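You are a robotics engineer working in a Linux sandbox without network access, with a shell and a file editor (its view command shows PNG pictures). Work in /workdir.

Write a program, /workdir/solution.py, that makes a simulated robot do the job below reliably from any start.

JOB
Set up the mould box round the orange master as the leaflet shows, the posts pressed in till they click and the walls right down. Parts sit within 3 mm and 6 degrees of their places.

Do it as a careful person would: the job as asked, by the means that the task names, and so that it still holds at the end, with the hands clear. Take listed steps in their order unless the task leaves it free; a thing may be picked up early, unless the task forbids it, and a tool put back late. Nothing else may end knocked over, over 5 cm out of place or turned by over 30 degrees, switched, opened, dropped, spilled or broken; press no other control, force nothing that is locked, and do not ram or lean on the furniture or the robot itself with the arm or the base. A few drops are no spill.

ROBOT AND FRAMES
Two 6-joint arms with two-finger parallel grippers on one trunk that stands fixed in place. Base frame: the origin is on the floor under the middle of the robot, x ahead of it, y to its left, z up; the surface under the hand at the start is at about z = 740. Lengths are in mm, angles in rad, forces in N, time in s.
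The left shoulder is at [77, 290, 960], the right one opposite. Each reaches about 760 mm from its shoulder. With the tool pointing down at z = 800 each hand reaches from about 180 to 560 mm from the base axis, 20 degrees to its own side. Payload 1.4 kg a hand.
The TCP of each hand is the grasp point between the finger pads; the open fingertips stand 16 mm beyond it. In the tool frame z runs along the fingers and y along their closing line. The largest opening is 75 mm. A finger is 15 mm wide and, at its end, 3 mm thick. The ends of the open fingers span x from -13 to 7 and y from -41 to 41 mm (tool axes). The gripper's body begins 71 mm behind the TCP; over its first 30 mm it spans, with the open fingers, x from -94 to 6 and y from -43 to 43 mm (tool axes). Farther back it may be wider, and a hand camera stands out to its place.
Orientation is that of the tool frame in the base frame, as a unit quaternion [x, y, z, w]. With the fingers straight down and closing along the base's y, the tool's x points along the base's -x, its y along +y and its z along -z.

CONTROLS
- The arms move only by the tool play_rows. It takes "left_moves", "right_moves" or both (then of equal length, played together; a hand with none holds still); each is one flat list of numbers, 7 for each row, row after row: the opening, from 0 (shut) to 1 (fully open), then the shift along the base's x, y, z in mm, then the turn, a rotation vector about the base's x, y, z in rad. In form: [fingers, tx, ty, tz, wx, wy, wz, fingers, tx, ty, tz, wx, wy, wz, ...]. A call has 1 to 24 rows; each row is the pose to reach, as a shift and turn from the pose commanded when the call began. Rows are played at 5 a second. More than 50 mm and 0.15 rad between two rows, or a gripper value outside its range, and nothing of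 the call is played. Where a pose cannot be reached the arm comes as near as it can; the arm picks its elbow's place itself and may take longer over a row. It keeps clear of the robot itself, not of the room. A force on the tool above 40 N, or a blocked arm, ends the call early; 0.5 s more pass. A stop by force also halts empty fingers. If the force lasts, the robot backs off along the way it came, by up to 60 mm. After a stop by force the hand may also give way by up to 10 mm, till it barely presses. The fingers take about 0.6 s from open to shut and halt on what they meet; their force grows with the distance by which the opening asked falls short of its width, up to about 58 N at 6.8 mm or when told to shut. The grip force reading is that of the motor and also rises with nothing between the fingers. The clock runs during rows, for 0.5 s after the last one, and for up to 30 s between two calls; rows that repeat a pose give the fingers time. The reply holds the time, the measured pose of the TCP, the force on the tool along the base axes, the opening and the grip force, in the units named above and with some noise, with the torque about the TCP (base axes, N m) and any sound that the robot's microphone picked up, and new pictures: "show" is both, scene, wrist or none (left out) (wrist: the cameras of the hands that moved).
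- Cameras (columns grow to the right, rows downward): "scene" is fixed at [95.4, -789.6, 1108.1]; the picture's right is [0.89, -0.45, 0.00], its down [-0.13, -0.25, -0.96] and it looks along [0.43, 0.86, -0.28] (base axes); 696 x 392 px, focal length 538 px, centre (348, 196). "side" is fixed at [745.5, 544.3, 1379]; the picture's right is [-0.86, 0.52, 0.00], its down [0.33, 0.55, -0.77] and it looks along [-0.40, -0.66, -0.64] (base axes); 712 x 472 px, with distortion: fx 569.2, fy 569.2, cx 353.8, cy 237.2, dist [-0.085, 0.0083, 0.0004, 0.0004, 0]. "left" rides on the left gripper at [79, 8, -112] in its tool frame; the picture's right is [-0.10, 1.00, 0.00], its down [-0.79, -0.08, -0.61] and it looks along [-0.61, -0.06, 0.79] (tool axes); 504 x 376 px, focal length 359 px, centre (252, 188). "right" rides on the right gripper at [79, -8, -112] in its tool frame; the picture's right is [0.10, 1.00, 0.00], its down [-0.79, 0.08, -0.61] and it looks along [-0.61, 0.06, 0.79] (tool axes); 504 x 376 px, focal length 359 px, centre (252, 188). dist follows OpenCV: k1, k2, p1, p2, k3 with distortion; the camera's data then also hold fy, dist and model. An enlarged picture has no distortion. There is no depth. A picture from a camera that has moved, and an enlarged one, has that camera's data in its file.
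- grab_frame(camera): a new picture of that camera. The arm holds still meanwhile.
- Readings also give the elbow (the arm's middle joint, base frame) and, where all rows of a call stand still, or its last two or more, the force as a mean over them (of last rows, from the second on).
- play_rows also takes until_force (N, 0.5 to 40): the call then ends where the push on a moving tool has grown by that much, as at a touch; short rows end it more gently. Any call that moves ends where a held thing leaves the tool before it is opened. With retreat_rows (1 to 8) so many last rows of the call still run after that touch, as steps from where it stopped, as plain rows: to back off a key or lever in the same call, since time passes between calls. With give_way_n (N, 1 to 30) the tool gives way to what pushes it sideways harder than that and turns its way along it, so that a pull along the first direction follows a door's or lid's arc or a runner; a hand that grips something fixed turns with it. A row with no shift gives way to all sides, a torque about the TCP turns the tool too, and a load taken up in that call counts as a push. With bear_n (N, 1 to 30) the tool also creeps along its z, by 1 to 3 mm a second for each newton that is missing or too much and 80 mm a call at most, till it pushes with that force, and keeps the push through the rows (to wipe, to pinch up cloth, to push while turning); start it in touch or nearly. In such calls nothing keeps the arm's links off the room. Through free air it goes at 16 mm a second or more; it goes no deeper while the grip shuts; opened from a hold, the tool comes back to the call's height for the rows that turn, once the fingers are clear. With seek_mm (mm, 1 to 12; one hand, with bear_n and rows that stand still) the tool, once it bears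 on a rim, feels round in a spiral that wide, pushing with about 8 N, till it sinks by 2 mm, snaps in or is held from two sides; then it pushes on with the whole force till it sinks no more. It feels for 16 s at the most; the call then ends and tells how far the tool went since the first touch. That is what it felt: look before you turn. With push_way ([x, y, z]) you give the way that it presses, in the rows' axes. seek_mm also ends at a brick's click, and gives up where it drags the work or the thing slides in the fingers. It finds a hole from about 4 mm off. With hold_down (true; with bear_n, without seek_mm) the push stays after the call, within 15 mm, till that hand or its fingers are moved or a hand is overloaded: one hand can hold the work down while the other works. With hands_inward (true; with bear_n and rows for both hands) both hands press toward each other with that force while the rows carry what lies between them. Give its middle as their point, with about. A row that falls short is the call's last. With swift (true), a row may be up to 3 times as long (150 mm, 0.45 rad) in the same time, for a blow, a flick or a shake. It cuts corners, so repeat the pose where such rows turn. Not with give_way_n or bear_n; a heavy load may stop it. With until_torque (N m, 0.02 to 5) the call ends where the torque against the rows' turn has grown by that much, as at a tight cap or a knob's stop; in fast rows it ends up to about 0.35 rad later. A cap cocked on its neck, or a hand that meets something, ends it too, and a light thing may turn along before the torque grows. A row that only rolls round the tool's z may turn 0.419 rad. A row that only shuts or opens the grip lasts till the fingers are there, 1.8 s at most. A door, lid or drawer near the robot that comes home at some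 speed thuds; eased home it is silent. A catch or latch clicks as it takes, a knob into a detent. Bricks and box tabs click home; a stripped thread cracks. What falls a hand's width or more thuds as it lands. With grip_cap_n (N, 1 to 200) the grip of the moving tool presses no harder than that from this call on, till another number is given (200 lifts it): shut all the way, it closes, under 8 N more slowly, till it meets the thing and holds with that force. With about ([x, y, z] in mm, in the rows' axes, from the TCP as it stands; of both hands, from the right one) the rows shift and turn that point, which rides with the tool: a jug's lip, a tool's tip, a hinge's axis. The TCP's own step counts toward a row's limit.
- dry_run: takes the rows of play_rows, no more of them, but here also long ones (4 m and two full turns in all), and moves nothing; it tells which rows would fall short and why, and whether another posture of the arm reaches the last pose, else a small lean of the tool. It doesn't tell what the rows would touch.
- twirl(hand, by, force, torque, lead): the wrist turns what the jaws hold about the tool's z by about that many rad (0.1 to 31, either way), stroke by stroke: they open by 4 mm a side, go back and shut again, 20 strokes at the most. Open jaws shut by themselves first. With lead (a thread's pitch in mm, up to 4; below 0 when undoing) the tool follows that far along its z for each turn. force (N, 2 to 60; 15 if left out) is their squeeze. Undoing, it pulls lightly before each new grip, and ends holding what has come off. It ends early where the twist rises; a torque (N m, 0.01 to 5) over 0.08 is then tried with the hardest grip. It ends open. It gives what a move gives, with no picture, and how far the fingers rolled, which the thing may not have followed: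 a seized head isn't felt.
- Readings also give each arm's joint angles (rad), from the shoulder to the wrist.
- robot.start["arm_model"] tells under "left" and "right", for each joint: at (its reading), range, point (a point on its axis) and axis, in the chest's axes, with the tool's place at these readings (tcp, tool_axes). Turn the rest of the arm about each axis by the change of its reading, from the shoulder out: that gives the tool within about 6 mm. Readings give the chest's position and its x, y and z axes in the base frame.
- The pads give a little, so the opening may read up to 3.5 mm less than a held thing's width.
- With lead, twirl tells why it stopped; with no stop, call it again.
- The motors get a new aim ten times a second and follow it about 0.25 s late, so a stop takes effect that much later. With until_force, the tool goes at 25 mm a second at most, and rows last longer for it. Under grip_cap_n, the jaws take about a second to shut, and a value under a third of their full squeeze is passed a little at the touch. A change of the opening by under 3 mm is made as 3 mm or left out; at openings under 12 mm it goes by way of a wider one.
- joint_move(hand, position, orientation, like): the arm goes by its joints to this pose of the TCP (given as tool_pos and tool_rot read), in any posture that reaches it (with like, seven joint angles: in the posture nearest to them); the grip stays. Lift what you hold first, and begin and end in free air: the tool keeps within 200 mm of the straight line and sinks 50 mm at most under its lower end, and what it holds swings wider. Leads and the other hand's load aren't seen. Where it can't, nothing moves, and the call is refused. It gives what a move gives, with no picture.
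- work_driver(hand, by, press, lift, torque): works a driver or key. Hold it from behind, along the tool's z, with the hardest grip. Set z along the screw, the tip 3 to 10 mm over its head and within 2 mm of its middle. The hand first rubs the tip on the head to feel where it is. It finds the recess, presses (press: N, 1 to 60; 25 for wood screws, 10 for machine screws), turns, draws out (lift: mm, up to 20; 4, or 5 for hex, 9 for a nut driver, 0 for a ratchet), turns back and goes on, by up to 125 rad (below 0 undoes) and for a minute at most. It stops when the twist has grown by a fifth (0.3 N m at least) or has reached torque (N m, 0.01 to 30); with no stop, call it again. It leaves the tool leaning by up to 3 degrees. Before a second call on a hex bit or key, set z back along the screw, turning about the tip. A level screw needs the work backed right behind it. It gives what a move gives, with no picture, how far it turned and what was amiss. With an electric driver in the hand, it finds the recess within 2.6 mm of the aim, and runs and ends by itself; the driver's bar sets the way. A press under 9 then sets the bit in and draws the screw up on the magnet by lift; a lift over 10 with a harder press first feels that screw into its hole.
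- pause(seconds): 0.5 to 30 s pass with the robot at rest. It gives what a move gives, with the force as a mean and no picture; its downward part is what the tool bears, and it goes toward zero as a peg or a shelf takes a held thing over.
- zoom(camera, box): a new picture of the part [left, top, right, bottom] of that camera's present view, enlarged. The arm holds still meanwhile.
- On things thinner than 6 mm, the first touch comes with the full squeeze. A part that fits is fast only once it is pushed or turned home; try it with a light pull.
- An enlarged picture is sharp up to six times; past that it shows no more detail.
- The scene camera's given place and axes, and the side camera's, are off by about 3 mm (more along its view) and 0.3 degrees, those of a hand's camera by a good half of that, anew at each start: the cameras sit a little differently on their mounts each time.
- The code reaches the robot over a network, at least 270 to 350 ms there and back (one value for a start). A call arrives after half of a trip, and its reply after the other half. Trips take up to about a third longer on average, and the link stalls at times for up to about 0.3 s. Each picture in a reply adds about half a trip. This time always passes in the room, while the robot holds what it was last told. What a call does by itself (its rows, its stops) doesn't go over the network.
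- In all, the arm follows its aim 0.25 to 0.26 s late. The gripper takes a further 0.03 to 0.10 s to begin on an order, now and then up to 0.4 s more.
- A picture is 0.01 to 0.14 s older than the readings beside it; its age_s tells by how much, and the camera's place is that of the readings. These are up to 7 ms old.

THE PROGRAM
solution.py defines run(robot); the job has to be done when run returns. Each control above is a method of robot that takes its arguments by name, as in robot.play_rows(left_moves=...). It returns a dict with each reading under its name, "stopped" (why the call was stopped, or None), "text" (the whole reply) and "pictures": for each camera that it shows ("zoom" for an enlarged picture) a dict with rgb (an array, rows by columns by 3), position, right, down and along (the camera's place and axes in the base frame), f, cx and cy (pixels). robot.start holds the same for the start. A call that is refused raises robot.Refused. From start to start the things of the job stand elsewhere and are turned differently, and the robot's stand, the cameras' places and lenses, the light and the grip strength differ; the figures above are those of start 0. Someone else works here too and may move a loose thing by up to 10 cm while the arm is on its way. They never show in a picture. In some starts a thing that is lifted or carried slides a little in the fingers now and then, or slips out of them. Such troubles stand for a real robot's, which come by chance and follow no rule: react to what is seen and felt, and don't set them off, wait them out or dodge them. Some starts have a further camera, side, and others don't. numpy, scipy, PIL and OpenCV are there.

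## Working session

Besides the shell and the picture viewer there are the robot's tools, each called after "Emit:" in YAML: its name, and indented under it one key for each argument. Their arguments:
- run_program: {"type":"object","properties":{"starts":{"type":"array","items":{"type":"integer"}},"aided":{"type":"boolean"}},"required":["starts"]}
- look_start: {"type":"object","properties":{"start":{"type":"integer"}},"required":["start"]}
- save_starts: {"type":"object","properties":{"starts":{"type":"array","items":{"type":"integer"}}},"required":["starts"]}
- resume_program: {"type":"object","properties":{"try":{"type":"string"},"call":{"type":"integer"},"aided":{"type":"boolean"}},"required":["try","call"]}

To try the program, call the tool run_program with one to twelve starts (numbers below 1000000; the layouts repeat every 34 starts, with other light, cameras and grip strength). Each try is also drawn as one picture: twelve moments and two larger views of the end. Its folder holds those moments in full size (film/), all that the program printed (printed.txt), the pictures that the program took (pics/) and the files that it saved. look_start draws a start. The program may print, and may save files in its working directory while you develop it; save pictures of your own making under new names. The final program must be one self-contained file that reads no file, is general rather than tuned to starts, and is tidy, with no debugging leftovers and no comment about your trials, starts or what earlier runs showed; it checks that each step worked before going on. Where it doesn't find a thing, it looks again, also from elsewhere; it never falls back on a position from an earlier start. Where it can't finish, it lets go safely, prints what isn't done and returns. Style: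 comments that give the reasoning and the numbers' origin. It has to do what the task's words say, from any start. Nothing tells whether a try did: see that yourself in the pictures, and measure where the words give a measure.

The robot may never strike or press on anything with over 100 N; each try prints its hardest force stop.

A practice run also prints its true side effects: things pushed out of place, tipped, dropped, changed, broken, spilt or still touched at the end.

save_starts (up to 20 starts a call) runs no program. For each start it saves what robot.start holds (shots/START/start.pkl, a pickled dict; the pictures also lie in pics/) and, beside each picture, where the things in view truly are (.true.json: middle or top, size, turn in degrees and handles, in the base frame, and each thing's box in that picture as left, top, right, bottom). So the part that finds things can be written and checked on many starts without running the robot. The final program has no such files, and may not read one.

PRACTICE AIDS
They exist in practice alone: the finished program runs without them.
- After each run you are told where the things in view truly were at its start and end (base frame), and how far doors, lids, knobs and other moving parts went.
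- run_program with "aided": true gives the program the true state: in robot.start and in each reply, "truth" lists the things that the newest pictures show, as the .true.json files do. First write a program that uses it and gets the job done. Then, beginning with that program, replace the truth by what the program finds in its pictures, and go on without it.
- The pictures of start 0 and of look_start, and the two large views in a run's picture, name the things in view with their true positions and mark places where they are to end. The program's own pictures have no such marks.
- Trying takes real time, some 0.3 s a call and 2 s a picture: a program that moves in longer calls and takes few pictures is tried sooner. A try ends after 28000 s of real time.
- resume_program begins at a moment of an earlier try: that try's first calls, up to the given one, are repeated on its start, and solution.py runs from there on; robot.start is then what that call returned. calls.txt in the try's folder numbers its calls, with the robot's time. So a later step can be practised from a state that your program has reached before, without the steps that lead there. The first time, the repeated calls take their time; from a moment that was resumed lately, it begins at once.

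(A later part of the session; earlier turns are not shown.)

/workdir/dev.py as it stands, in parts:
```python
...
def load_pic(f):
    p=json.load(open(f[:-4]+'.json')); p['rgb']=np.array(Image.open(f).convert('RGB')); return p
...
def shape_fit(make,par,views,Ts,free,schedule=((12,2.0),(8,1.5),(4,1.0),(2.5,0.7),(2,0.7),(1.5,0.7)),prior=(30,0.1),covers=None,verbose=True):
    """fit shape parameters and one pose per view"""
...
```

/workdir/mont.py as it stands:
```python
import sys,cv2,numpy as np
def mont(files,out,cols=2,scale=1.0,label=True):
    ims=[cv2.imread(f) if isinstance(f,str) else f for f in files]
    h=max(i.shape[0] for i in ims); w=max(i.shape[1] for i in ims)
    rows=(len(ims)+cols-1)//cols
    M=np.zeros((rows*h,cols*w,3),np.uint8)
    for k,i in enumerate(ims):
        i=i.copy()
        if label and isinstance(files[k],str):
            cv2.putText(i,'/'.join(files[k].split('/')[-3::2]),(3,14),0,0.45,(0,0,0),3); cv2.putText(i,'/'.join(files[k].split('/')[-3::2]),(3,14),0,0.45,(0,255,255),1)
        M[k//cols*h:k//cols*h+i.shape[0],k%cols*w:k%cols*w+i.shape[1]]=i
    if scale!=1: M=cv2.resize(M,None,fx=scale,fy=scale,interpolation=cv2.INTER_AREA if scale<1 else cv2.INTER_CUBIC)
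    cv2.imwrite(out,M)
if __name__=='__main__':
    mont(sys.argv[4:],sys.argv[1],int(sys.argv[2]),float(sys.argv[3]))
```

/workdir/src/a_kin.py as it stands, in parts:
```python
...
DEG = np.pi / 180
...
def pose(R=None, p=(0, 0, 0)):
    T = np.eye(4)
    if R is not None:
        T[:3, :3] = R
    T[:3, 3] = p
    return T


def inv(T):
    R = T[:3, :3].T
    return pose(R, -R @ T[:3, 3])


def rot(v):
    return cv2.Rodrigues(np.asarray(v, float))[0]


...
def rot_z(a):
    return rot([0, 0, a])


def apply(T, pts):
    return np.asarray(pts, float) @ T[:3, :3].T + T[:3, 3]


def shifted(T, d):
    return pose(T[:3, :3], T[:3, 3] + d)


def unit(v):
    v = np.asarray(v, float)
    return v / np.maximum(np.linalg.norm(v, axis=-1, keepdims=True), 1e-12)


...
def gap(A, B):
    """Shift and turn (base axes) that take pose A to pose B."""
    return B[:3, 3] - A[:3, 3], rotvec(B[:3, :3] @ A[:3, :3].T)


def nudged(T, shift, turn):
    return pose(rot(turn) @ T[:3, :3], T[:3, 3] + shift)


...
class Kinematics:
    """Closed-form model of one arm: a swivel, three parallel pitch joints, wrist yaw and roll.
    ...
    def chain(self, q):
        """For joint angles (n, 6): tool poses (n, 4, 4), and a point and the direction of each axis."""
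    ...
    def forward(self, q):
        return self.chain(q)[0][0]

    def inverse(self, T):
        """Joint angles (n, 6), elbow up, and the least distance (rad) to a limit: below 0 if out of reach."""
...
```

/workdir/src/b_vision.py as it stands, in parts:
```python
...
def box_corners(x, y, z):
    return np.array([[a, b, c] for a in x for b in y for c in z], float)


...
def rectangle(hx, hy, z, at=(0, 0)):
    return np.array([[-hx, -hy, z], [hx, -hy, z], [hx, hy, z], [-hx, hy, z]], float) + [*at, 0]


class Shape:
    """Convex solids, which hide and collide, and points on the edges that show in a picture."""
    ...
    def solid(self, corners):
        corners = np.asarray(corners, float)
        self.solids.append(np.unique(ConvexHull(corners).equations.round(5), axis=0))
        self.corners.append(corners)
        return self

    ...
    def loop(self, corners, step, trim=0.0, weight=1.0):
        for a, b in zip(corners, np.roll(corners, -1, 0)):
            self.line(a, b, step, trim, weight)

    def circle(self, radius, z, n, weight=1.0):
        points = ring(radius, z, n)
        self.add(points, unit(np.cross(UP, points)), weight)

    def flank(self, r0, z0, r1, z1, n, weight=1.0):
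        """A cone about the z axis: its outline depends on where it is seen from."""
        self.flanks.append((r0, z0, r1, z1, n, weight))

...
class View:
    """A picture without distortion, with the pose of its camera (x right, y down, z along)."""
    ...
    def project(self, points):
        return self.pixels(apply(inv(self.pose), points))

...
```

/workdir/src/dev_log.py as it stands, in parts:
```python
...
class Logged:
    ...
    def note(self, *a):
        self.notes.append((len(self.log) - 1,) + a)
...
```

View /workdir/pics/a.png

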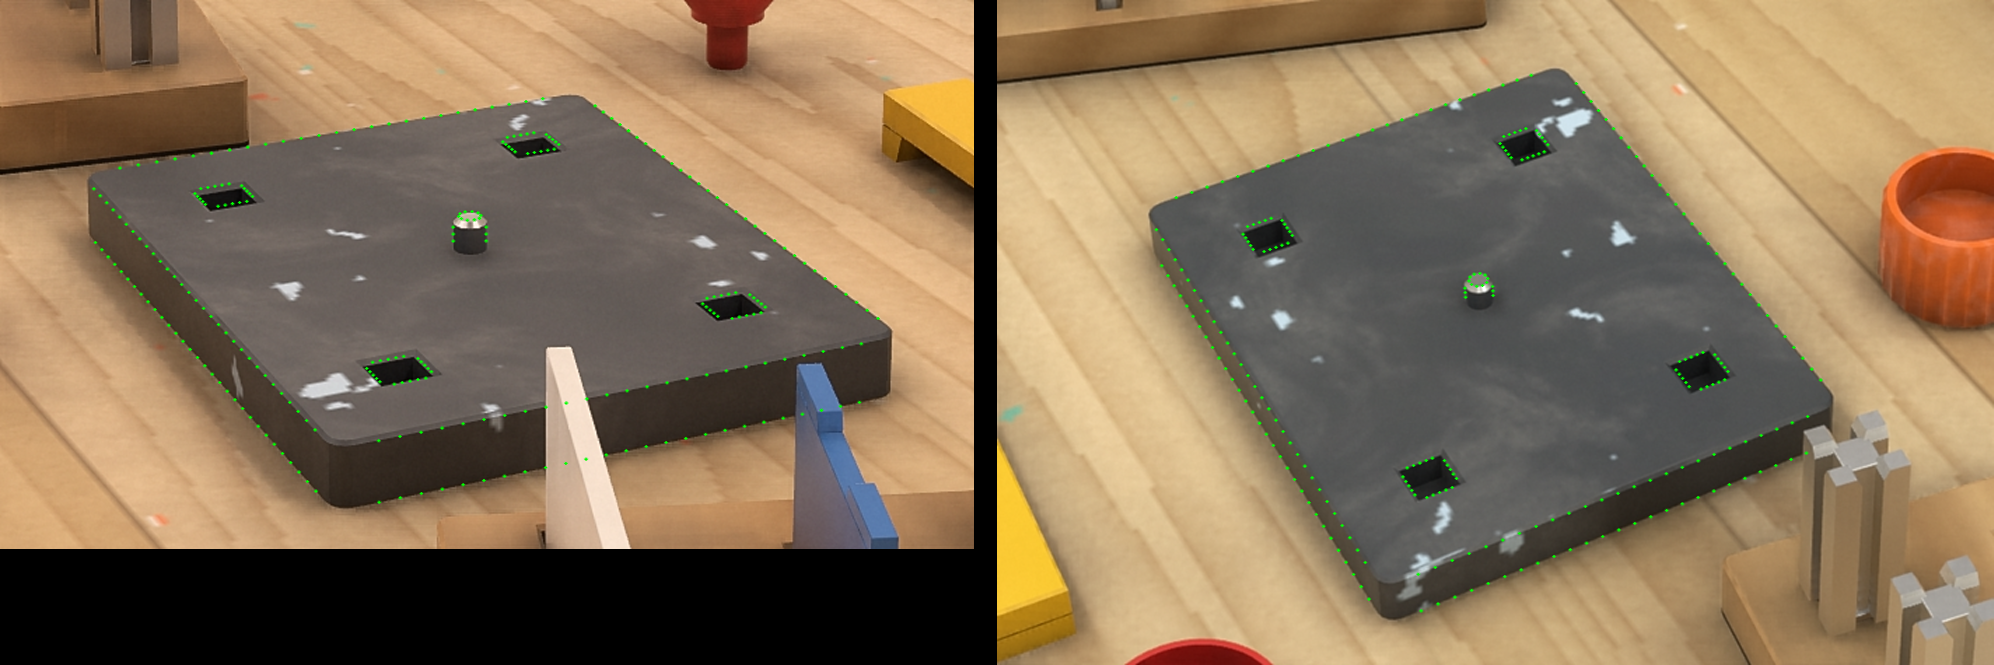

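```bash
cd /workdir; cat > m2.py <<'E'
from dev import *
def plate(hx=85,hy=70,h=16,sx=55.7,sy=42.4,so=7.5,si=6.3,sd=1.2,pr=4,ph=22.5,pt=2.6,ch=1.0,z0=0.3):
    S=Shape().solid(box_corners((-85,85),(-70,70),(0,14.5)))
    S.loop(rectangle(hx,hy,h-ch),5.01,8,0.5); S.loop(rectangle(hx-ch,hy-ch,h),5.01,8,0.5); S.loop(rectangle(hx,hy,z0),5.01,8)
    for a in (-1,1):
        for b in (-1,1):
            S.loop(rectangle(so,so,h,(a*sx,b*sy)),3.1,1.5,0.5)
            S.loop(rectangle(si,si,h-sd,(a*sx,b*sy)),2.1,1.5)
    S.circle(pt,24,10); S.flank(pr,h+1,pr,ph-1,3)
    return S
if __name__=='__main__':
  P='runs/003_start0/pics/'
  views=[View(load_pic(P+f)) for f in ('007_zoom.png','017_zoom.png','013_zoom.png')]
  T=pose(rot_z(-92*DEG),[461,-51,740])
  par=dict(h=16,sx=55.7,sy=42.4,so=7.5,si=6.3,sd=1.2,pr=4,pt=2.6,z0=0.3)
  _,Ts,_=shape_fit(plate,par,views,[T]*3,[],schedule=((40,4),(25,3),(12,2.0),(8,1.5),(4,1.0)))
  par,Ts,_=shape_fit(plate,par,views,Ts,list(par),schedule=((4,1.0),(3,1),(2,0.7),(1.5,0.7)))
  v=View(load_pic('runs/004_start0/pics/018_left.png')); 
  st=pickle.load(open('shots/0/start.pkl','rb'))
  ims=[]
  for h in ('left','right'):
    v=View(st['pictures'][h]); Tt=pose(Rotation.from_quat(st[h+'_tool_rot']).as_matrix(),st[h+'_tool_pos'])
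    im=cv2.resize(np.clip(v.rgb[:,:,::-1]*1.8,0,255).astype(np.uint8),None,fx=1.9,fy=1.9,interpolation=cv2.INTER_CUBIC)
    for sg in (-1,1):
      for z in range(16,-75,-8):
        for x in range(-90,20,10):
          u=v.project(apply(Tt,[[x,sg*37.5,z]]))[0]
          cv2.circle(im,tuple(np.round((u+.5)*1.9).astype(int)),2,(0,0,255) if x==0 else (255,0,0) if z==0 or z==-40 else (0,255,0),-1)
    ims.append(im)
  mont(ims,'pics/a.png',2)
  pickle.dump(par,open('plate_par.pkl','wb'))
E
timeout 100 python3 m2.py
```

```text
{} sd [] support [0.69 0.67 0.62]
{'h': 15.97, 'sx': 54.95, 'sy': 41.98, 'so': 7.37, 'si': 6.2, 'sd': 1.29, 'pr': 3.97, 'pt': 2.75, 'z0': 0.48} sd [0.07 0.03 0.03 0.03 0.02 0.03 0.06 0.06 0.08] support [0.72 0.73 0.69]
```

View /workdir/pics/a.png

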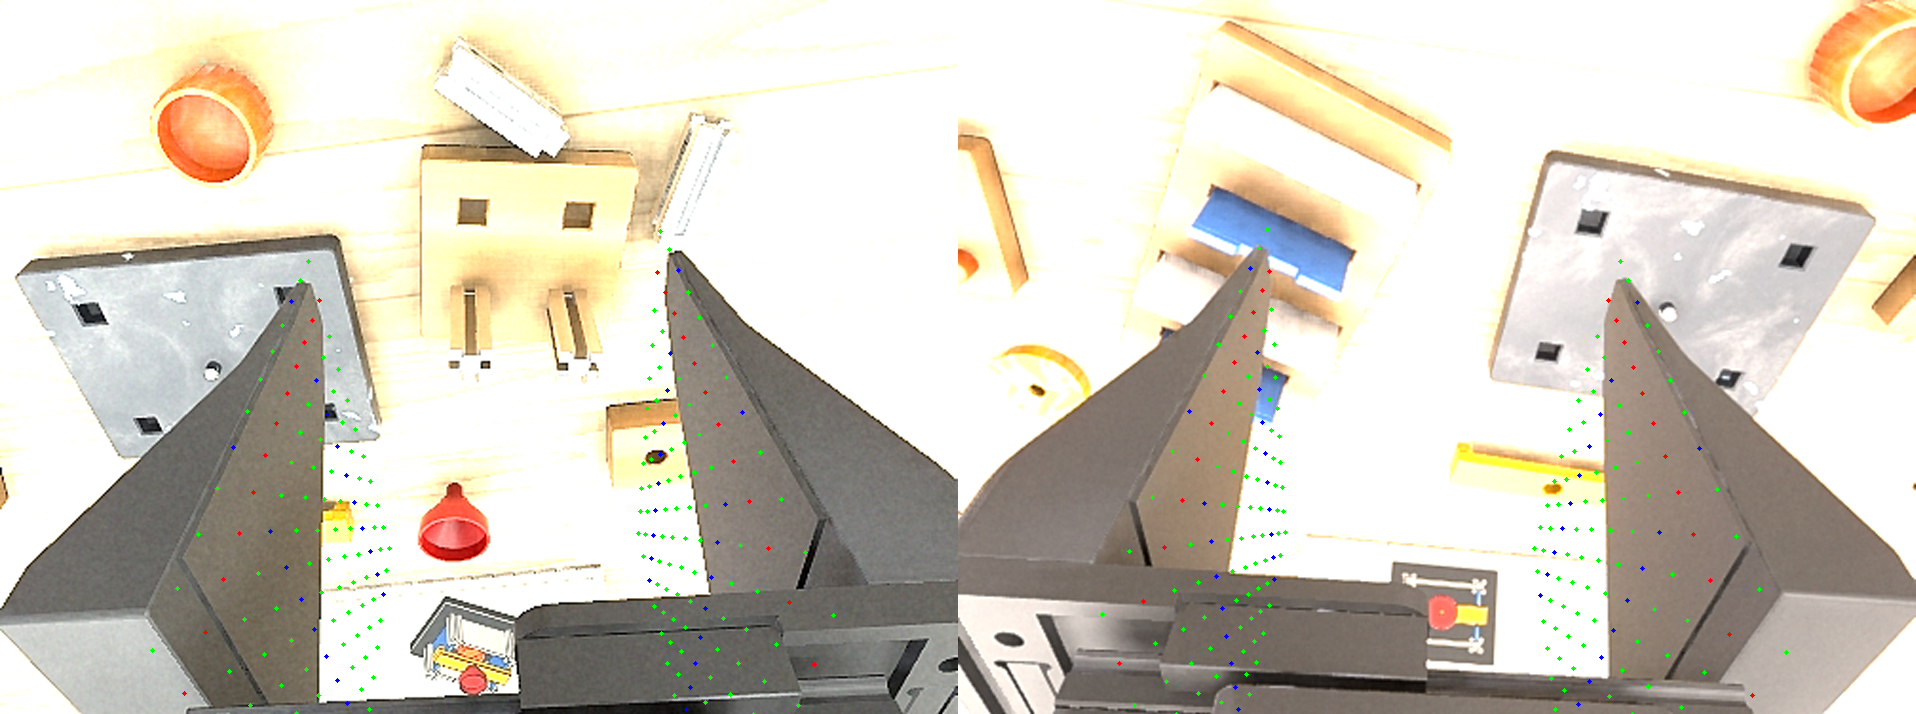

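```bash
cd /workdir; cat > m3.py <<'E'
from dev import *
from m2 import plate
from scipy.optimize import least_squares
st=pickle.load(open('shots/0/start.pkl','rb'))
T=pose(rot_z(-92*DEG),[461,-51,740])
S=plate(sx=55,sy=42,so=7.4,si=6.2,sd=1.25,pt=2.75,z0=0.5)
out={}
for h in ('left','right'):
    v=View(st['pictures'][h]); Tt=pose(Rotation.from_quat(st[h+'_tool_rot']).as_matrix(),st[h+'_tool_pos'])
    mount=inv(Tt)@v.pose
    if h=='left':
        def bp(u,y):
            d=mount[:3,:3]@np.r_[(np.array(u)/1.9-.5-v.centre)/v.f,1]; return mount[:3,3]+d*(y-mount[1,3])/d[1]
        for u in ((305,283),(321,335),(320,700),(186,555),(150,610),(240,440)): print(u,bp(u,-37.5))
        for u in ((678,252),(667,270),(668,310),(709,592),(828,518),(765,420)): print(u,bp(u,37.5))
    K=Kinematics(st,h)
    F=Shape()
    for sg in (-1,1):
        F.solid([[7,sg*37,17],[0,sg*37,17],[7,sg*41,17],[-12,sg*37,0],[-60,sg*37,-60],[20,sg*37,-60],[25,sg*70,-60],[-60,sg*70,-60]])
    F.solid(box_corners((-94,6),(-80,80),(-110,-62)))
    res=[];ims=[]
    for f in sorted(glob.glob(f'runs/004_start0/pics/*_{h}.png')):
        v=View(load_pic(f)); tool=v.pose@inv(mount); q=K.inverse(tool)[0][0]
        cov=[(F,tool,1.5)]
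        best=None
        for k in range(8):
            T1=T if k==0 else nudged(T,np.random.randn(3)*[8,8,3],np.zeros(3))
            _,Ts,sup=shape_fit(lambda:S,{},[v],[T1],[],schedule=((30,2.5),(18,2),(10,1.5),(5,1.0),(3,0.7),(2,0.7),(1.5,0.7)),covers=[cov],verbose=False,prior=(20,0.05))
            if best is None or sup[0]>best[0]: best=(sup[0],Ts[0])
            if best[0]>0.55: break
        true=T@inv(best[1])@tool
        print(h,f[-14:],q,'sup %.2f'%best[0],gap(tool,true)[0],gap(tool,true)[1]/DEG)
        if best[0]>0.5: res.append((q,tool,true))
    out[h]=res
pickle.dump(out,open('cal0.pkl','wb'))
E
timeout 300 python3 m3.py
```

```text
(305, 283) [  7.74 -37.5   10.54]
(321, 335) [ -6.16 -37.5   10.99]
(320, 700) [-51.44 -37.5  -48.28]
(186, 555) [ 10.82 -37.5  -59.81]
(150, 610) [ 13.39 -37.5  -69.08]
(240, 440) [  8.92 -37.5  -37.38]
(678, 252) [13.24 37.5   1.08]
(667, 270) [ 5.26 37.5   7.96]
(668, 310) [-2.23 37.5   4.52]
(709, 592) [-34.06  37.5  -40.41]
(828, 518) [ 18.6   37.5  -65.96]
(765, 420) [ 15.38  37.5  -47.39]
left s/000_left.png [0.55 0.28 1.58 1.27 1.57 0.54] sup 0.74 [ 1.51 -0.13 -5.06] [ 1.65 -0.31 -0.89]
left s/009_left.png [0.56 0.62 1.39 0.86 1.29 1.7 ] sup 0.66 [ 5.15  1.39 -7.42] [ 1.87  0.2  -0.58]
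left s/018_left.png [ 0.73  0.83  1.01  1.12  1.58 -0.65] sup 0.74 [ 1.24  2.04 -6.05] [ 1.93 -0.45 -0.61]
left s/026_left.png [0.62 0.64 1.34 0.89 1.4  0.74] sup 0.78 [ 1.46 -0.82 -7.55] [ 2.13 -0.4  -0.8 ]
left s/033_left.png [0.76 0.86 0.93 1.2  1.63 1.85] sup 0.75 [ 5.07  3.47 -7.52] [ 2.08 -0.21 -0.75]
left s/039_left.png [0.56 0.79 1.09 1.09 1.29 1.11] sup 0.67 [ 1.82 -0.93 -8.22] [ 2.12 -0.27 -0.83]
left s/045_left.png [0.56 1.01 0.81 1.23 1.33 1.51] sup 0.71 [ 3.46  1.86 -7.76] [ 1.79 -0.05 -0.9 ]
left s/049_left.png [0.78 0.63 1.45 0.75 1.7  1.56] sup 0.82 [ 4.9   3.04 -7.75] [ 2.29 -0.18 -0.54]
left s/052_left.png [0.92 0.94 0.83 1.27 1.9  1.84] sup 0.80 [ 5.7   3.46 -7.14] [ 2.28 -0.32 -0.76]
left s/056_left.png [0.73 0.71 1.2  1.01 1.58 1.7 ] sup 0.75 [ 3.26  1.41 -8.42] [ 2.22 -0.28 -0.83]
left s/060_left.png [0.87 0.88 0.93 1.19 1.83 0.01] sup 0.77 [ 3.62  2.19 -6.03] [ 2.14 -0.36 -0.61]
left s/064_left.png [ 0.68  0.85  1.02  1.09  1.47 -1.15] sup 0.72 [-1.53  1.12 -6.69] [ 1.99 -0.54 -0.83]
left s/068_left.png [0.52 0.99 0.76 1.31 1.24 0.52] sup 0.76 [ 1.13 -1.04 -6.72] [ 1.88 -0.36 -0.96]
left s/072_left.png [0.68 0.43 1.78 0.48 1.51 1.36] sup 0.76 [ 4.82  1.92 -7.92] [ 2.3  -0.42 -0.29]
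left s/075_left.png [0.6  0.76 1.11 1.09 1.37 0.32] sup 0.77 [ 1.07 -1.18 -6.02] [ 2.05 -0.44 -0.79]
left s/080_left.png [0.39 0.76 1.48 0.7  0.96 1.87] sup 0.66 [ 1.81 -0.92 -8.93] [ 1.54 -0.1  -0.72]
left s/083_left.png [0.55 0.7  1.42 0.76 1.3  1.77] sup 0.73 [ 4.63  2.99 -8.97] [ 1.77 -0.07 -0.54]
left s/087_left.png [0.67 0.49 1.63 0.65 1.49 0.05] sup 0.80 [ 2.12  0.8  -6.39] [ 2.15 -0.41 -0.39]
left s/091_left.png [0.6  0.73 1.26 0.93 1.39 1.43] sup 0.70 [ 2.96  1.27 -7.54] [ 1.81 -0.2  -0.99]
left s/096_left.png [ 0.77  0.57  1.52  0.7   1.65 -1.21] sup 0.71 [ 0.93  2.95 -6.94] [ 2.1  -0.35 -0.45]
left s/101_left.png [0.61 0.69 1.33 0.86 1.41 1.85] sup 0.74 [ 3.03  1.23 -8.22] [ 2.07 -0.3  -0.85]
left s/105_left.png [ 0.64  0.89  0.85  1.26  1.44 -0.24] sup 0.70 [ 2.09  1.07 -5.25] [ 2.03 -0.21 -0.61]
left s/108_left.png [0.64 0.89 0.87 1.25 1.44 0.1 ] sup 0.75 [ 2.3   1.17 -6.44] [ 2.03 -0.34 -0.66]
right /000_right.png [0.33 0.3  1.56 1.27 1.56 0.33] sup 0.74 [ 0.66 -2.83  0.53] [-1.53 -0.05  1.85]
right /117_right.png [0.82 0.55 1.52 0.93 1.96 0.01] sup 0.72 [ 2.63 -3.69  0.03] [-2.45 -0.29  1.7 ]
right /124_right.png [ 0.59  0.75  1.16  1.18  1.6  -1.6 ] sup 0.64 [ 1.17  2.21 -0.72] [-1.52 -0.57  2.  ]
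right /131_right.png [ 0.62  0.9   0.91  1.35  1.66 -0.89] sup 0.58 [ 4.01 -0.98 -1.18] [-1.52 -0.41  1.79]
right /138_right.png [ 0.45  0.45  1.7   0.74  1.39 -1.61] sup 0.68 [ 1.23  1.53 -1.01] [-1.79 -0.67  1.73]
right /145_right.png [0.53 0.91 0.9  1.36 1.57 1.88] sup 0.68 [-0.44 -2.41 -3.44] [-1.72  0.31  1.8 ]
right /151_right.png [ 0.56  0.8   1.13  1.15  1.56 -0.16] sup 0.70 [ 3.46 -3.61 -1.27] [-2.   -0.1   1.79]
right /154_right.png [0.57 0.92 0.91 1.31 1.62 0.38] sup 0.67 [ 1.81 -3.63 -2.01] [-1.96 -0.14  1.85]
right /158_right.png [ 0.51  0.9   0.95  1.32  1.46 -1.33] sup 0.71 [ 2.7   1.72 -1.97] [-1.47 -0.53  2.07]
right /162_right.png [0.48 0.56 1.54 0.84 1.49 1.18] sup 0.68 [-2.11 -2.58 -4.07] [-2.04 -0.19  2.06]
right /166_right.png [0.81 0.57 1.5  0.93 1.96 0.4 ] sup 0.71 [ 2.34 -4.97 -1.02] [-2.36 -0.27  1.62]
right /169_right.png [ 0.56  0.09  2.3   0.19  1.57 -0.02] sup 0.70 [ 1.22 -3.45 -1.99] [-2.46 -0.55  1.45]
```

```bash
cd /workdir; cat > m4.py <<'E'
from dev import *
from scipy.optimize import least_squares
st=pickle.load(open('shots/0/start.pkl','rb'))
out=pickle.load(open('cal0.pkl','rb'))
def torques(K,q):
    T,P,A=K.chain(q); T,P,A=T[0],P[0],A[0]
    masses=[(1.2,(P[1]+P[2])/2,1),(1.0,(P[2]+P[3])/2,2),(0.45,P[3]*.3+P[4]*.7,3),(0.4,P[4]+T[:3,2]*25,4),(0.7,apply(T,[-40,0,-85]),5)]
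    return np.array([sum(m*np.cross(c-P[i],[0,0,-9.81])@A[i]/1000 for m,c,l in masses if l>=i) for i in range(6)])
for h in out:
    K=Kinematics(st,h); D=out[h]
    for mode in ('off','off+mount','off+mount+sag','off+mount+sag+play'):
        def res(x,raw=False):
            r=[]
            for q,tool,true in D:
                tq=torques(K,q)
                dq=x[:6]*DEG+('sag' in mode)*x[15:21]*DEG*tq+('play' in mode)*x[21:27]*DEG*np.tanh(tq/0.05)
                T=K.forward(q+dq)
                if 'mount' in mode: T=T@pose(None,[79,0,-112])@pose(rot(x[9:12]*DEG),x[6:9])@pose(None,[-79,0,112])
                tr=pose(None,[461,-51,0])@pose(rot_z(x[14]*DEG),[x[12],x[13],0])@pose(None,[-461,51,0])@true
                a,b=gap(T,tr); r.append(np.r_[a,b/DEG])
            r=np.array(r)
            if raw: return r
            return np.r_[(r/[.5,.5,.5,.12,.12,.12]).ravel(),x[:6]/2,x[6:9]/1.2,x[9:12]/0.2,x[12:15]/0.4,x[15:21]/0.5,x[21:]/0.5]
        s=least_squares(res,np.zeros(27)); r=res(s.x,True)
        print(h,mode,'rms',r.std(0),'\n   off',s.x[:6],'mount',s.x[6:12],'plate',s.x[12:15],'sag',s.x[15:21],'play',s.x[21:])
    print(r[:12])
E
timeout 300 python3 m4.py
```

```text
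left off rms [1.97 1.55 1.01 0.14 0.17 0.14] 
   off [ 0.19  1.07 -0.54  0.56  1.55 -0.99] mount [-0.  0.  0. -0.  0.  0.] plate [-1.93  1.72 -0.19] sag [0. 0. 0. 0. 0. 0.] play [0. 0. 0. 0. 0. 0.]
left off+mount rms [0.88 0.89 0.72 0.12 0.15 0.13] 
   off [ 0.07  0.49 -0.19  0.72  1.45 -1.05] mount [-0.82 -2.61  3.36 -0.17 -0.02  0.17] plate [-1.47  1.32 -0.23] sag [0. 0. 0. 0. 0. 0.] play [0. 0. 0. 0. 0. 0.]
left off+mount+sag rms [0.89 0.8  0.69 0.11 0.14 0.12] 
   off [ 0.07  0.48 -1.55  0.74  1.48 -1.08] mount [-0.87 -2.56  3.69 -0.17 -0.02  0.16] plate [-1.14  1.04 -0.27] sag [ 0.    0.01  0.21  0.44 -0.41  0.11] play [0. 0. 0. 0. 0. 0.]
left off+mount+sag+play rms [0.91 0.81 0.67 0.11 0.13 0.12] 
   off [ 0.07  0.5  -1.31  0.68  1.47 -1.07] mount [-0.86 -2.56  3.69 -0.16 -0.02  0.16] plate [-1.19  1.08 -0.28] sag [ 0.    0.01  0.18  0.37 -0.55  0.02] play [ 0.    0.03 -0.08  0.09  0.03  0.41]
[[-1.25 -0.37 -0.18 -0.15 -0.15  0.13]
 [ 1.75  0.39  1.43 -0.03  0.31  0.09]
 [ 0.79  0.2  -0.24 -0.03  0.02  0.09]
 [-1.2  -1.09 -0.32  0.06 -0.13 -0.16]
 [ 0.52  0.49  0.18  0.03 -0.02  0.07]
 [-0.79 -1.31 -0.1   0.27 -0.08 -0.02]
 [ 0.96  0.21  1.01  0.05  0.07  0.03]
 [-0.04  0.74 -0.72 -0.04  0.04  0.01]
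 [-0.29  0.22 -1.27  0.06  0.02  0.03]
 [-1.24 -0.92 -0.59  0.09 -0.08 -0.12]
 [ 0.88  0.71 -0.78 -0.04  0.2   0.07]
 [-1.11 -1.45 -0.48  0.18 -0.09 -0.13]]
right off rms [0.95 1.62 0.72 0.17 0.21 0.24] 
   off [ 0.34  0.35 -0.08  0.39  1.51 -1.96] mount [ 0. -0. -0. -0. -0.  0.] plate [-1.34 -0.87  0.22] sag [0. 0. 0. 0. 0. 0.] play [0. 0. 0. 0. 0. 0.]
right off+mount rms [0.84 1.06 0.77 0.13 0.13 0.24] 
   off [ 0.37  0.35  0.08  0.24  1.37 -1.87] mount [-0.78 -0.84 -0.72  0.24  0.06  0.03] plate [-1.14 -0.74  0.16] sag [0. 0. 0. 0. 0. 0.] play [0. 0. 0. 0. 0. 0.]
right off+mount+sag rms [0.78 0.94 0.79 0.12 0.12 0.24] 
   off [ 0.37 -0.14 -0.93  0.4   1.36 -1.87] mount [-0.72 -0.75  0.38  0.24  0.06  0.03] plate [-1.11 -0.72  0.17] sag [ 0.    0.04  0.16  0.51 -0.28 -0.01] play [0. 0. 0. 0. 0. 0.]
right off+mount+sag+play rms [0.73 0.89 0.8  0.13 0.12 0.24] 
   off [ 0.38 -0.05  0.3   0.41  1.37 -1.86] mount [-0.73 -0.76  0.4   0.24  0.05  0.03] plate [-1.05 -0.68  0.17] sag [ 0.    0.04 -0.09  0.32 -0.12  0.  ] play [-0.   -0.    0.02  0.11 -0.03  0.02]
[[-0.3   1.    1.62  0.16 -0.1  -0.19]
 [-0.39 -1.05 -1.14 -0.06  0.06  0.07]
 [-0.65  1.27  0.52  0.07 -0.21  0.01]
 [ 0.41 -0.82 -0.02  0.09  0.03 -0.29]
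 [-0.01  0.92  0.23 -0.11 -0.12  0.15]
 [ 1.84 -0.35  0.25 -0.32  0.22 -0.29]
 [ 1.41 -0.72  0.59 -0.13  0.16 -0.15]
 [ 0.28 -0.08  0.38 -0.16  0.02 -0.18]
 [-0.06  1.03  0.14 -0.19  0.01  0.01]
 [-0.44  0.97 -0.18 -0.1  -0.18  0.32]
 [-0.02 -1.33 -1.56  0.05 -0.02  0.  ]
 [-0.43  0.22 -0.65 -0.01 -0.06  0.54]]
```

```bash
cd /workdir; cat > exp2.py <<'E'
WALL_LIMIT = 420
class Arm0:
    def __init__(s, robot, side):
        s.robot, s.side = robot, side
        s.K = Kinematics(robot.start, side); s.take(robot.start); s.opening = 1.0; s.cmd = s.T.copy()
    def take(s, r):
        s.r = r
        s.T = pose(Rotation.from_quat(r[s.side + "_tool_rot"]).as_matrix(), r[s.side + "_tool_pos"])
        s.q = np.array(r[s.side + "_joint angles"])[s.K.USED]
    def rows(s, poses, **kw):
        flat = []
        for P in poses:
            a, b = gap(s.cmd, P); flat += [s.opening, *map(float, a), *map(float, b)]
        s.take(s.robot.play_rows(**{s.side + "_moves": flat}, **kw)); s.cmd = poses[-1]
        s.robot.note("cmd", s.side, s.K.inverse(s.cmd)[0][0], s.q.copy(), s.r["stopped"])
        return s.r
    def goto(s, T, **kw):
        q0 = s.K.inverse(s.cmd)[0][0]; q1, m = s.K.inverse(T)
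        for n in range(2, 100):
            u = np.linspace(0, 1, n + 1); u = u * u * (3 - 2 * u)
            P = s.K.chain(q0 + u[:, None] * (q1[0] - q0))[0]
            if all(np.linalg.norm(gap(a, b)[0]) < 45 and np.linalg.norm(gap(a, b)[1]) < 0.14 for a, b in zip(P, P[1:])): break
        for i in range(1, len(P), 24):
            s.rows(P[i:i + 24], **kw)
    def via(s, T):
        for P in (s.cmd, T):
            for z in (930, 900, 880):
                U = shifted(P, [0, 0, max(0, z - P[2, 3])])
                if s.K.inverse(U)[1][0] > 0:
                    s.goto(U); break
        s.goto(T)

def tool_R(az, tilt_az, tilt):
    return rot(tilt * np.array([np.sin(tilt_az), -np.cos(tilt_az), 0])) @ rot_z(az) @ np.diag([-1.0, 1, -1])

def zoom_at(robot, cam, view, p, half):
    u = view.project(np.array([p], float))[0]; d = np.linalg.norm(view.pose[:3, 3] - p)
    w = max(half * view.f / d * view.size[0] / view.size[1], view.size[0] / 12); h = w * view.size[1] / view.size[0]
    u = np.clip(u, [w, h], view.size - [w, h])
    return robot.zoom(camera=cam, box=[int(u[0] - w), int(u[1] - h), int(u[0] + w), int(u[1] + h)])

def run(robot):
    np.set_printoptions(precision=2, suppress=True, linewidth=200)
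    arms = {h: Arm0(robot, h) for h in ("left", "right")}
    V = {c: View(p) for c, p in robot.start["pictures"].items()}
    L, Rr = arms["left"], arms["right"]
    mount = {h: inv(arms[h].T) @ V[h].pose for h in arms}
    for p in ([602, 69, 763], [327, -1, 756], [438, 127, 790], [340, 135, 750]):
        zoom_at(robot, "scene", V["scene"], p, 35)
    zoom_at(robot, "scene", V["scene"], [613, -78, 749], 50)
    Rr.goto(pose(tool_R(-0.47, 0, 0), [350, -380, 900]))
    zoom_at(robot, "scene", V["scene"], [355, -380, 970], 110)
    Rr.goto(pose(tool_R(1.1, 0, 0), [350, -380, 900]))
    zoom_at(robot, "scene", V["scene"], [355, -380, 970], 110)
    robot.grab_frame(camera="scene")
    for o in (0.27, 0.0):
        Rr.opening = o; Rr.rows([Rr.cmd] * 4); print(o, Rr.r["right_gripper_width"], Rr.r["right_finger_force"]); robot.zoom(camera="right", box=[126, 94, 378, 282])
    robot.grab_frame(camera="right")
    zoom_at(robot, "scene", V["scene"], [355, -380, 930], 60)
    Rr.opening = 1.0
    def look(A, p, az, taz, tilt, d, half):
        R = tool_R(az, taz, tilt); p = np.array(p, float)
        T = pose(R, p - R @ unit([-0.38, 0, 0.92]) * d - R @ [79, 0, -112])
        pts = apply(T, [[0, 41, 16], [0, -41, 16], [-94, 43, -71], [-94, -43, -71], [95, 0, -112]])
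        m = A.K.inverse(T)[1][0]
        print(p, az, tilt, "margin %.2f low %.0f" % (m, pts[:, 2].min()))
        if m < 0.02 or pts[:, 2].min() < 828: return
        A.via(T); v = V[A.side]; v.pose = A.T @ mount[A.side]
        zoom_at(robot, A.side, v, p, half)
    look(Rr, [437, -258, 785], -0.3, 0, 0.4, 230, 50)
    look(Rr, [437, -258, 785], 1.2, 1.2, 0.2, 215, 50)
    look(Rr, [392, -241, 785], -0.3, 0, 0.3, 220, 60)
    look(Rr, [613, -78, 749], 0.3, 0.3, 0.6, 290, 70)
    Rr.via(pose(tool_R(-0.5, 0, 0), [280, -450, 960]))
    look(L, [434, 101, 805], -0.2, 0, 0.0, 175, 28)
    look(L, [434, 101, 795], 0.6, 0.6, 0.5, 220, 40)
    look(L, [443, 153, 800], -1.2, -1.2, 0.3, 195, 35)
    look(L, [388, 218, 750], 0.2, 0, 0.0, 225, 42)
    look(L, [388, 218, 750], 1.2, 1.2, 0.4, 265, 42)
    look(L, [336, 132, 750], -0.8, 0, 0.0, 225, 42)
    look(L, [336, 132, 750], -2.2, -2.2, 0.3, 255, 42)
    look(L, [602, 69, 765], -0.5, -0.5, 0.5, 260, 42)
    look(L, [327, -1, 760], -0.8, 0, 0.0, 220, 40)
    T0 = pose(tool_R(-0.3, 0, 0), [450, -20, 860]); L.via(T0)
    for ax in range(3):
        for s in (2, 4, 6, 8, 10, 8, 6, 4, 2, 0, -2, -4, -6, -8, -6, -4, -2, 0):
            d = np.zeros(3); d[ax] = s; L.rows([shifted(T0, d)])
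            print(ax, s, gap(T0, L.T)[0], (L.K.inverse(L.cmd)[0][0] - L.q) / DEG, L.r["left_wrist_force"])
E
cat src/a_kin.py src/b_vision.py exp2.py src/dev_log.py > solution.py
```

```text
(no output)
```

Emit:
run_program:
  starts: [0]

```text
start 0: the program ran to its end; ended at 176 s after 127 calls; force stops 0; side effects: none; picture: runs/005_start0/film.png
truly, at the start (base frame, mm): mould base plate middle [461.0, -51.0, 752.0], turned -92.0 degrees; fluted master model middle [327.0, -1.0, 756.0], turned 113.0 degrees; long white wall middle [392.0, -241.0, 774.0], turned -111.0 degrees; notched blue wall middle [437.0, -258.0, 774.0], turned -111.0 degrees; long white wall middle [482.0, -275.0, 774.0], turned -111.0 degrees; notched blue wall middle [527.0, -292.0, 774.0], turned -111.0 degrees; yellow bridge bar middle [613.0, -78.0, 749.0], turned -94.0 degrees; red pouring funnel middle [602.0, 69.0, 763.0], turned 129.0 degrees; slotted corner post middle [388.0, 218.0, 750.0], turned -18.0 degrees; slotted corner post middle [336.0, 132.0, 750.0], turned 48.0 degrees; slotted corner post middle [443.0, 153.0, 783.0], turned -100.0 degrees; slotted corner post middle [434.0, 101.0, 783.0], turned -100.0 degrees; post holder middle [413.0, 131.0, 750.0], turned -100.0 degrees; wall holder middle [459.0, -266.0, 750.0], turned -111.0 degrees; small orange stud middle [441.0, -428.0, 760.0], turned -90.0 degrees; funnel holder middle [566.0, 205.0, 752.0], turned -90.0 degrees
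truly, at the end (base frame, mm): mould base plate middle [461.0, -51.0, 752.0], turned -92.0 degrees; fluted master model middle [327.0, -1.0, 756.0], turned 113.0 degrees; long white wall middle [392.0, -241.0, 774.0], turned -111.0 degrees; notched blue wall middle [437.0, -258.0, 774.0], turned -111.0 degrees; long white wall middle [482.0, -275.0, 774.0], turned -111.0 degrees; notched blue wall middle [527.0, -292.0, 774.0], turned -111.0 degrees; yellow bridge bar middle [613.0, -78.0, 749.0], turned -94.0 degrees; red pouring funnel middle [602.0, 69.0, 763.0], turned 129.0 degrees; slotted corner post middle [388.0, 218.0, 750.0], turned -18.0 degrees; slotted corner post middle [336.0, 132.0, 750.0], turned 48.0 degrees; slotted corner post middle [443.0, 153.0, 783.0], turned -100.0 degrees; slotted corner post middle [434.0, 101.0, 783.0], turned -100.0 degrees; post holder middle [413.0, 131.0, 750.0], turned -100.0 degrees; large teal stud middle [441.0, -470.0, 760.0], turned -90.0 degrees; small orange stud middle [441.0, -428.0, 760.0], turned -90.0 degrees; small orange stud middle [441.0, -512.0, 760.0], turned -90.0 degrees
.9  -4.2] [ -0.13  10.9  -21.02  11.24   0.1   -0.01] [-4.9, 3.7, -0.4]
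1 0 [-24.6  18.2  -5.2] [ -0.08  10.08 -19.53  10.57   0.1    0.15] [-5.1, 3.9, -0.6]
1 -2 [-25.4  15.9  -4.1] [ -0.08   9.6  -18.27   9.74   0.1   -0.02] [-4.8, 4.3, -1.0]
1 -4 [-24.8  14.   -5.2] [ -0.03   8.54 -16.26   8.9    0.1    0.08] [-5.4, 3.8, -1.1]
1 -6 [-25.4  11.5  -4.2] [ -0.15   7.66 -14.26   7.78   0.1    0.02] [-4.7, 3.6, -1.2]
1 -8 [-24.5   9.5  -4.3] [ -0.1    5.8  -10.53   5.97   0.1    0.01] [-4.2, 3.3, -0.6]
1 -6 [-24.4   9.6  -5.2] [ -0.27   5.54 -10.42   5.89   0.1   -0.15] [1.6, -0.4, 0.4]
1 -4 [-29.3  14.  -16.5] [ -0.43   5.62 -13.51   7.01   0.1   -0.26] [3.9, -3.4, -0.3]
1 -2 [-28.9  15.4 -15. ] [ -0.43   6.96 -15.92   8.36   0.1   -0.43] [1.9, -1.5, -0.3]
1 0 [-29.3  16.4 -15. ] [ -0.48   8.13 -18.27   9.6    0.1   -0.59] [6.2, -4.4, 0.1]
2 2 [-30.   16.7 -14.4] [ -0.59   8.04 -18.27   9.57   0.1   -0.59] [-2.0, 0.6, -1.4]
2 4 [-30.   16.6 -13.3] [ -0.59   7.84 -18.04   9.72   0.1   -0.59] [-1.6, 2.3, -1.7]
2 6 [-28.   15.8  -8.6] [ -0.48   7.75 -17.06   9.41   0.1   -0.59] [4.6, -4.5, -0.4]
2 8 [-28.8  16.2  -4.9] [ -0.48   7.55 -16.32   8.81   0.1   -0.59] [-2.8, 2.1, -1.6]
2 10 [-28.7  16.2  -1.5] [ -0.48   7.46 -15.75   8.38   0.1   -0.59] [-2.2, 1.5, -0.9]
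2 8 [-28.   15.5  -1.7] [ -0.48   7.55 -15.52   8.29   0.1   -0.59] [1.6, -1.8, 0.2]
2 6 [-28.   15.5  -1.9] [ -0.48   7.75 -15.52   8.09   0.1   -0.59] [1.3, -1.5, 0.3]
2 4 [-28.6  15.8  -7.2] [ -0.59   7.95 -16.72   8.8    0.1   -0.59] [6.0, -4.8, -0.5]
2 2 [-29.6  17.3 -13.2] [ -0.48   8.04 -18.04   9.4    0.1   -0.59] [-1.9, 2.1, -0.4]
2 0 [-28.9  16.  -13. ] [ -0.48   8.24 -18.04   9.48   0.1   -0.59] [3.0, -2.7, 0.1]
2 -2 [-29.8  17.1 -17.5] [ -0.48   8.73 -19.64  10.31   0.1   -0.59] [2.8, -2.0, 0.3]
2 -4 [-29.6  17.  -19.9] [ -0.48   8.94 -20.16  10.68   0.1   -0.59] [4.6, -4.2, 0.0]
2 -6 [-29.6  17.  -21.8] [ -0.48   9.14 -20.62  10.88   0.1   -0.59] [5.0, -3.5, 0.6]
2 -8 [-29.1  16.7 -22.8] [ -0.48   9.35 -20.73  10.96   0.1   -0.59] [3.3, -3.0, 0.0]
2 -6 [-29.8  17.4 -22.4] [ -0.48   9.26 -21.02  11.05   0.1   -0.59] [-4.3, 1.8, -1.5]
2 -4 [-29.8  17.5 -22. ] [ -0.48   9.17 -20.96  11.25   0.1   -0.59] [-0.7, 0.3, -1.4]
2 -2 [-30.1  17.2 -19.2] [ -0.48   8.96 -20.44  10.88   0.1   -0.59] [-0.8, 0.3, -1.1]
2 0 [-28.2  16.  -12. ] [ -0.48   8.87 -18.84  10.11   0.1   -0.59] [-5.6, 4.6, -1.4]
cpu 1 s, wall 48 s, 127 calls {'zoom': [23, 9.0], 'play_rows': [102, 37.8], 'grab_frame': [2, 0.8]}
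```

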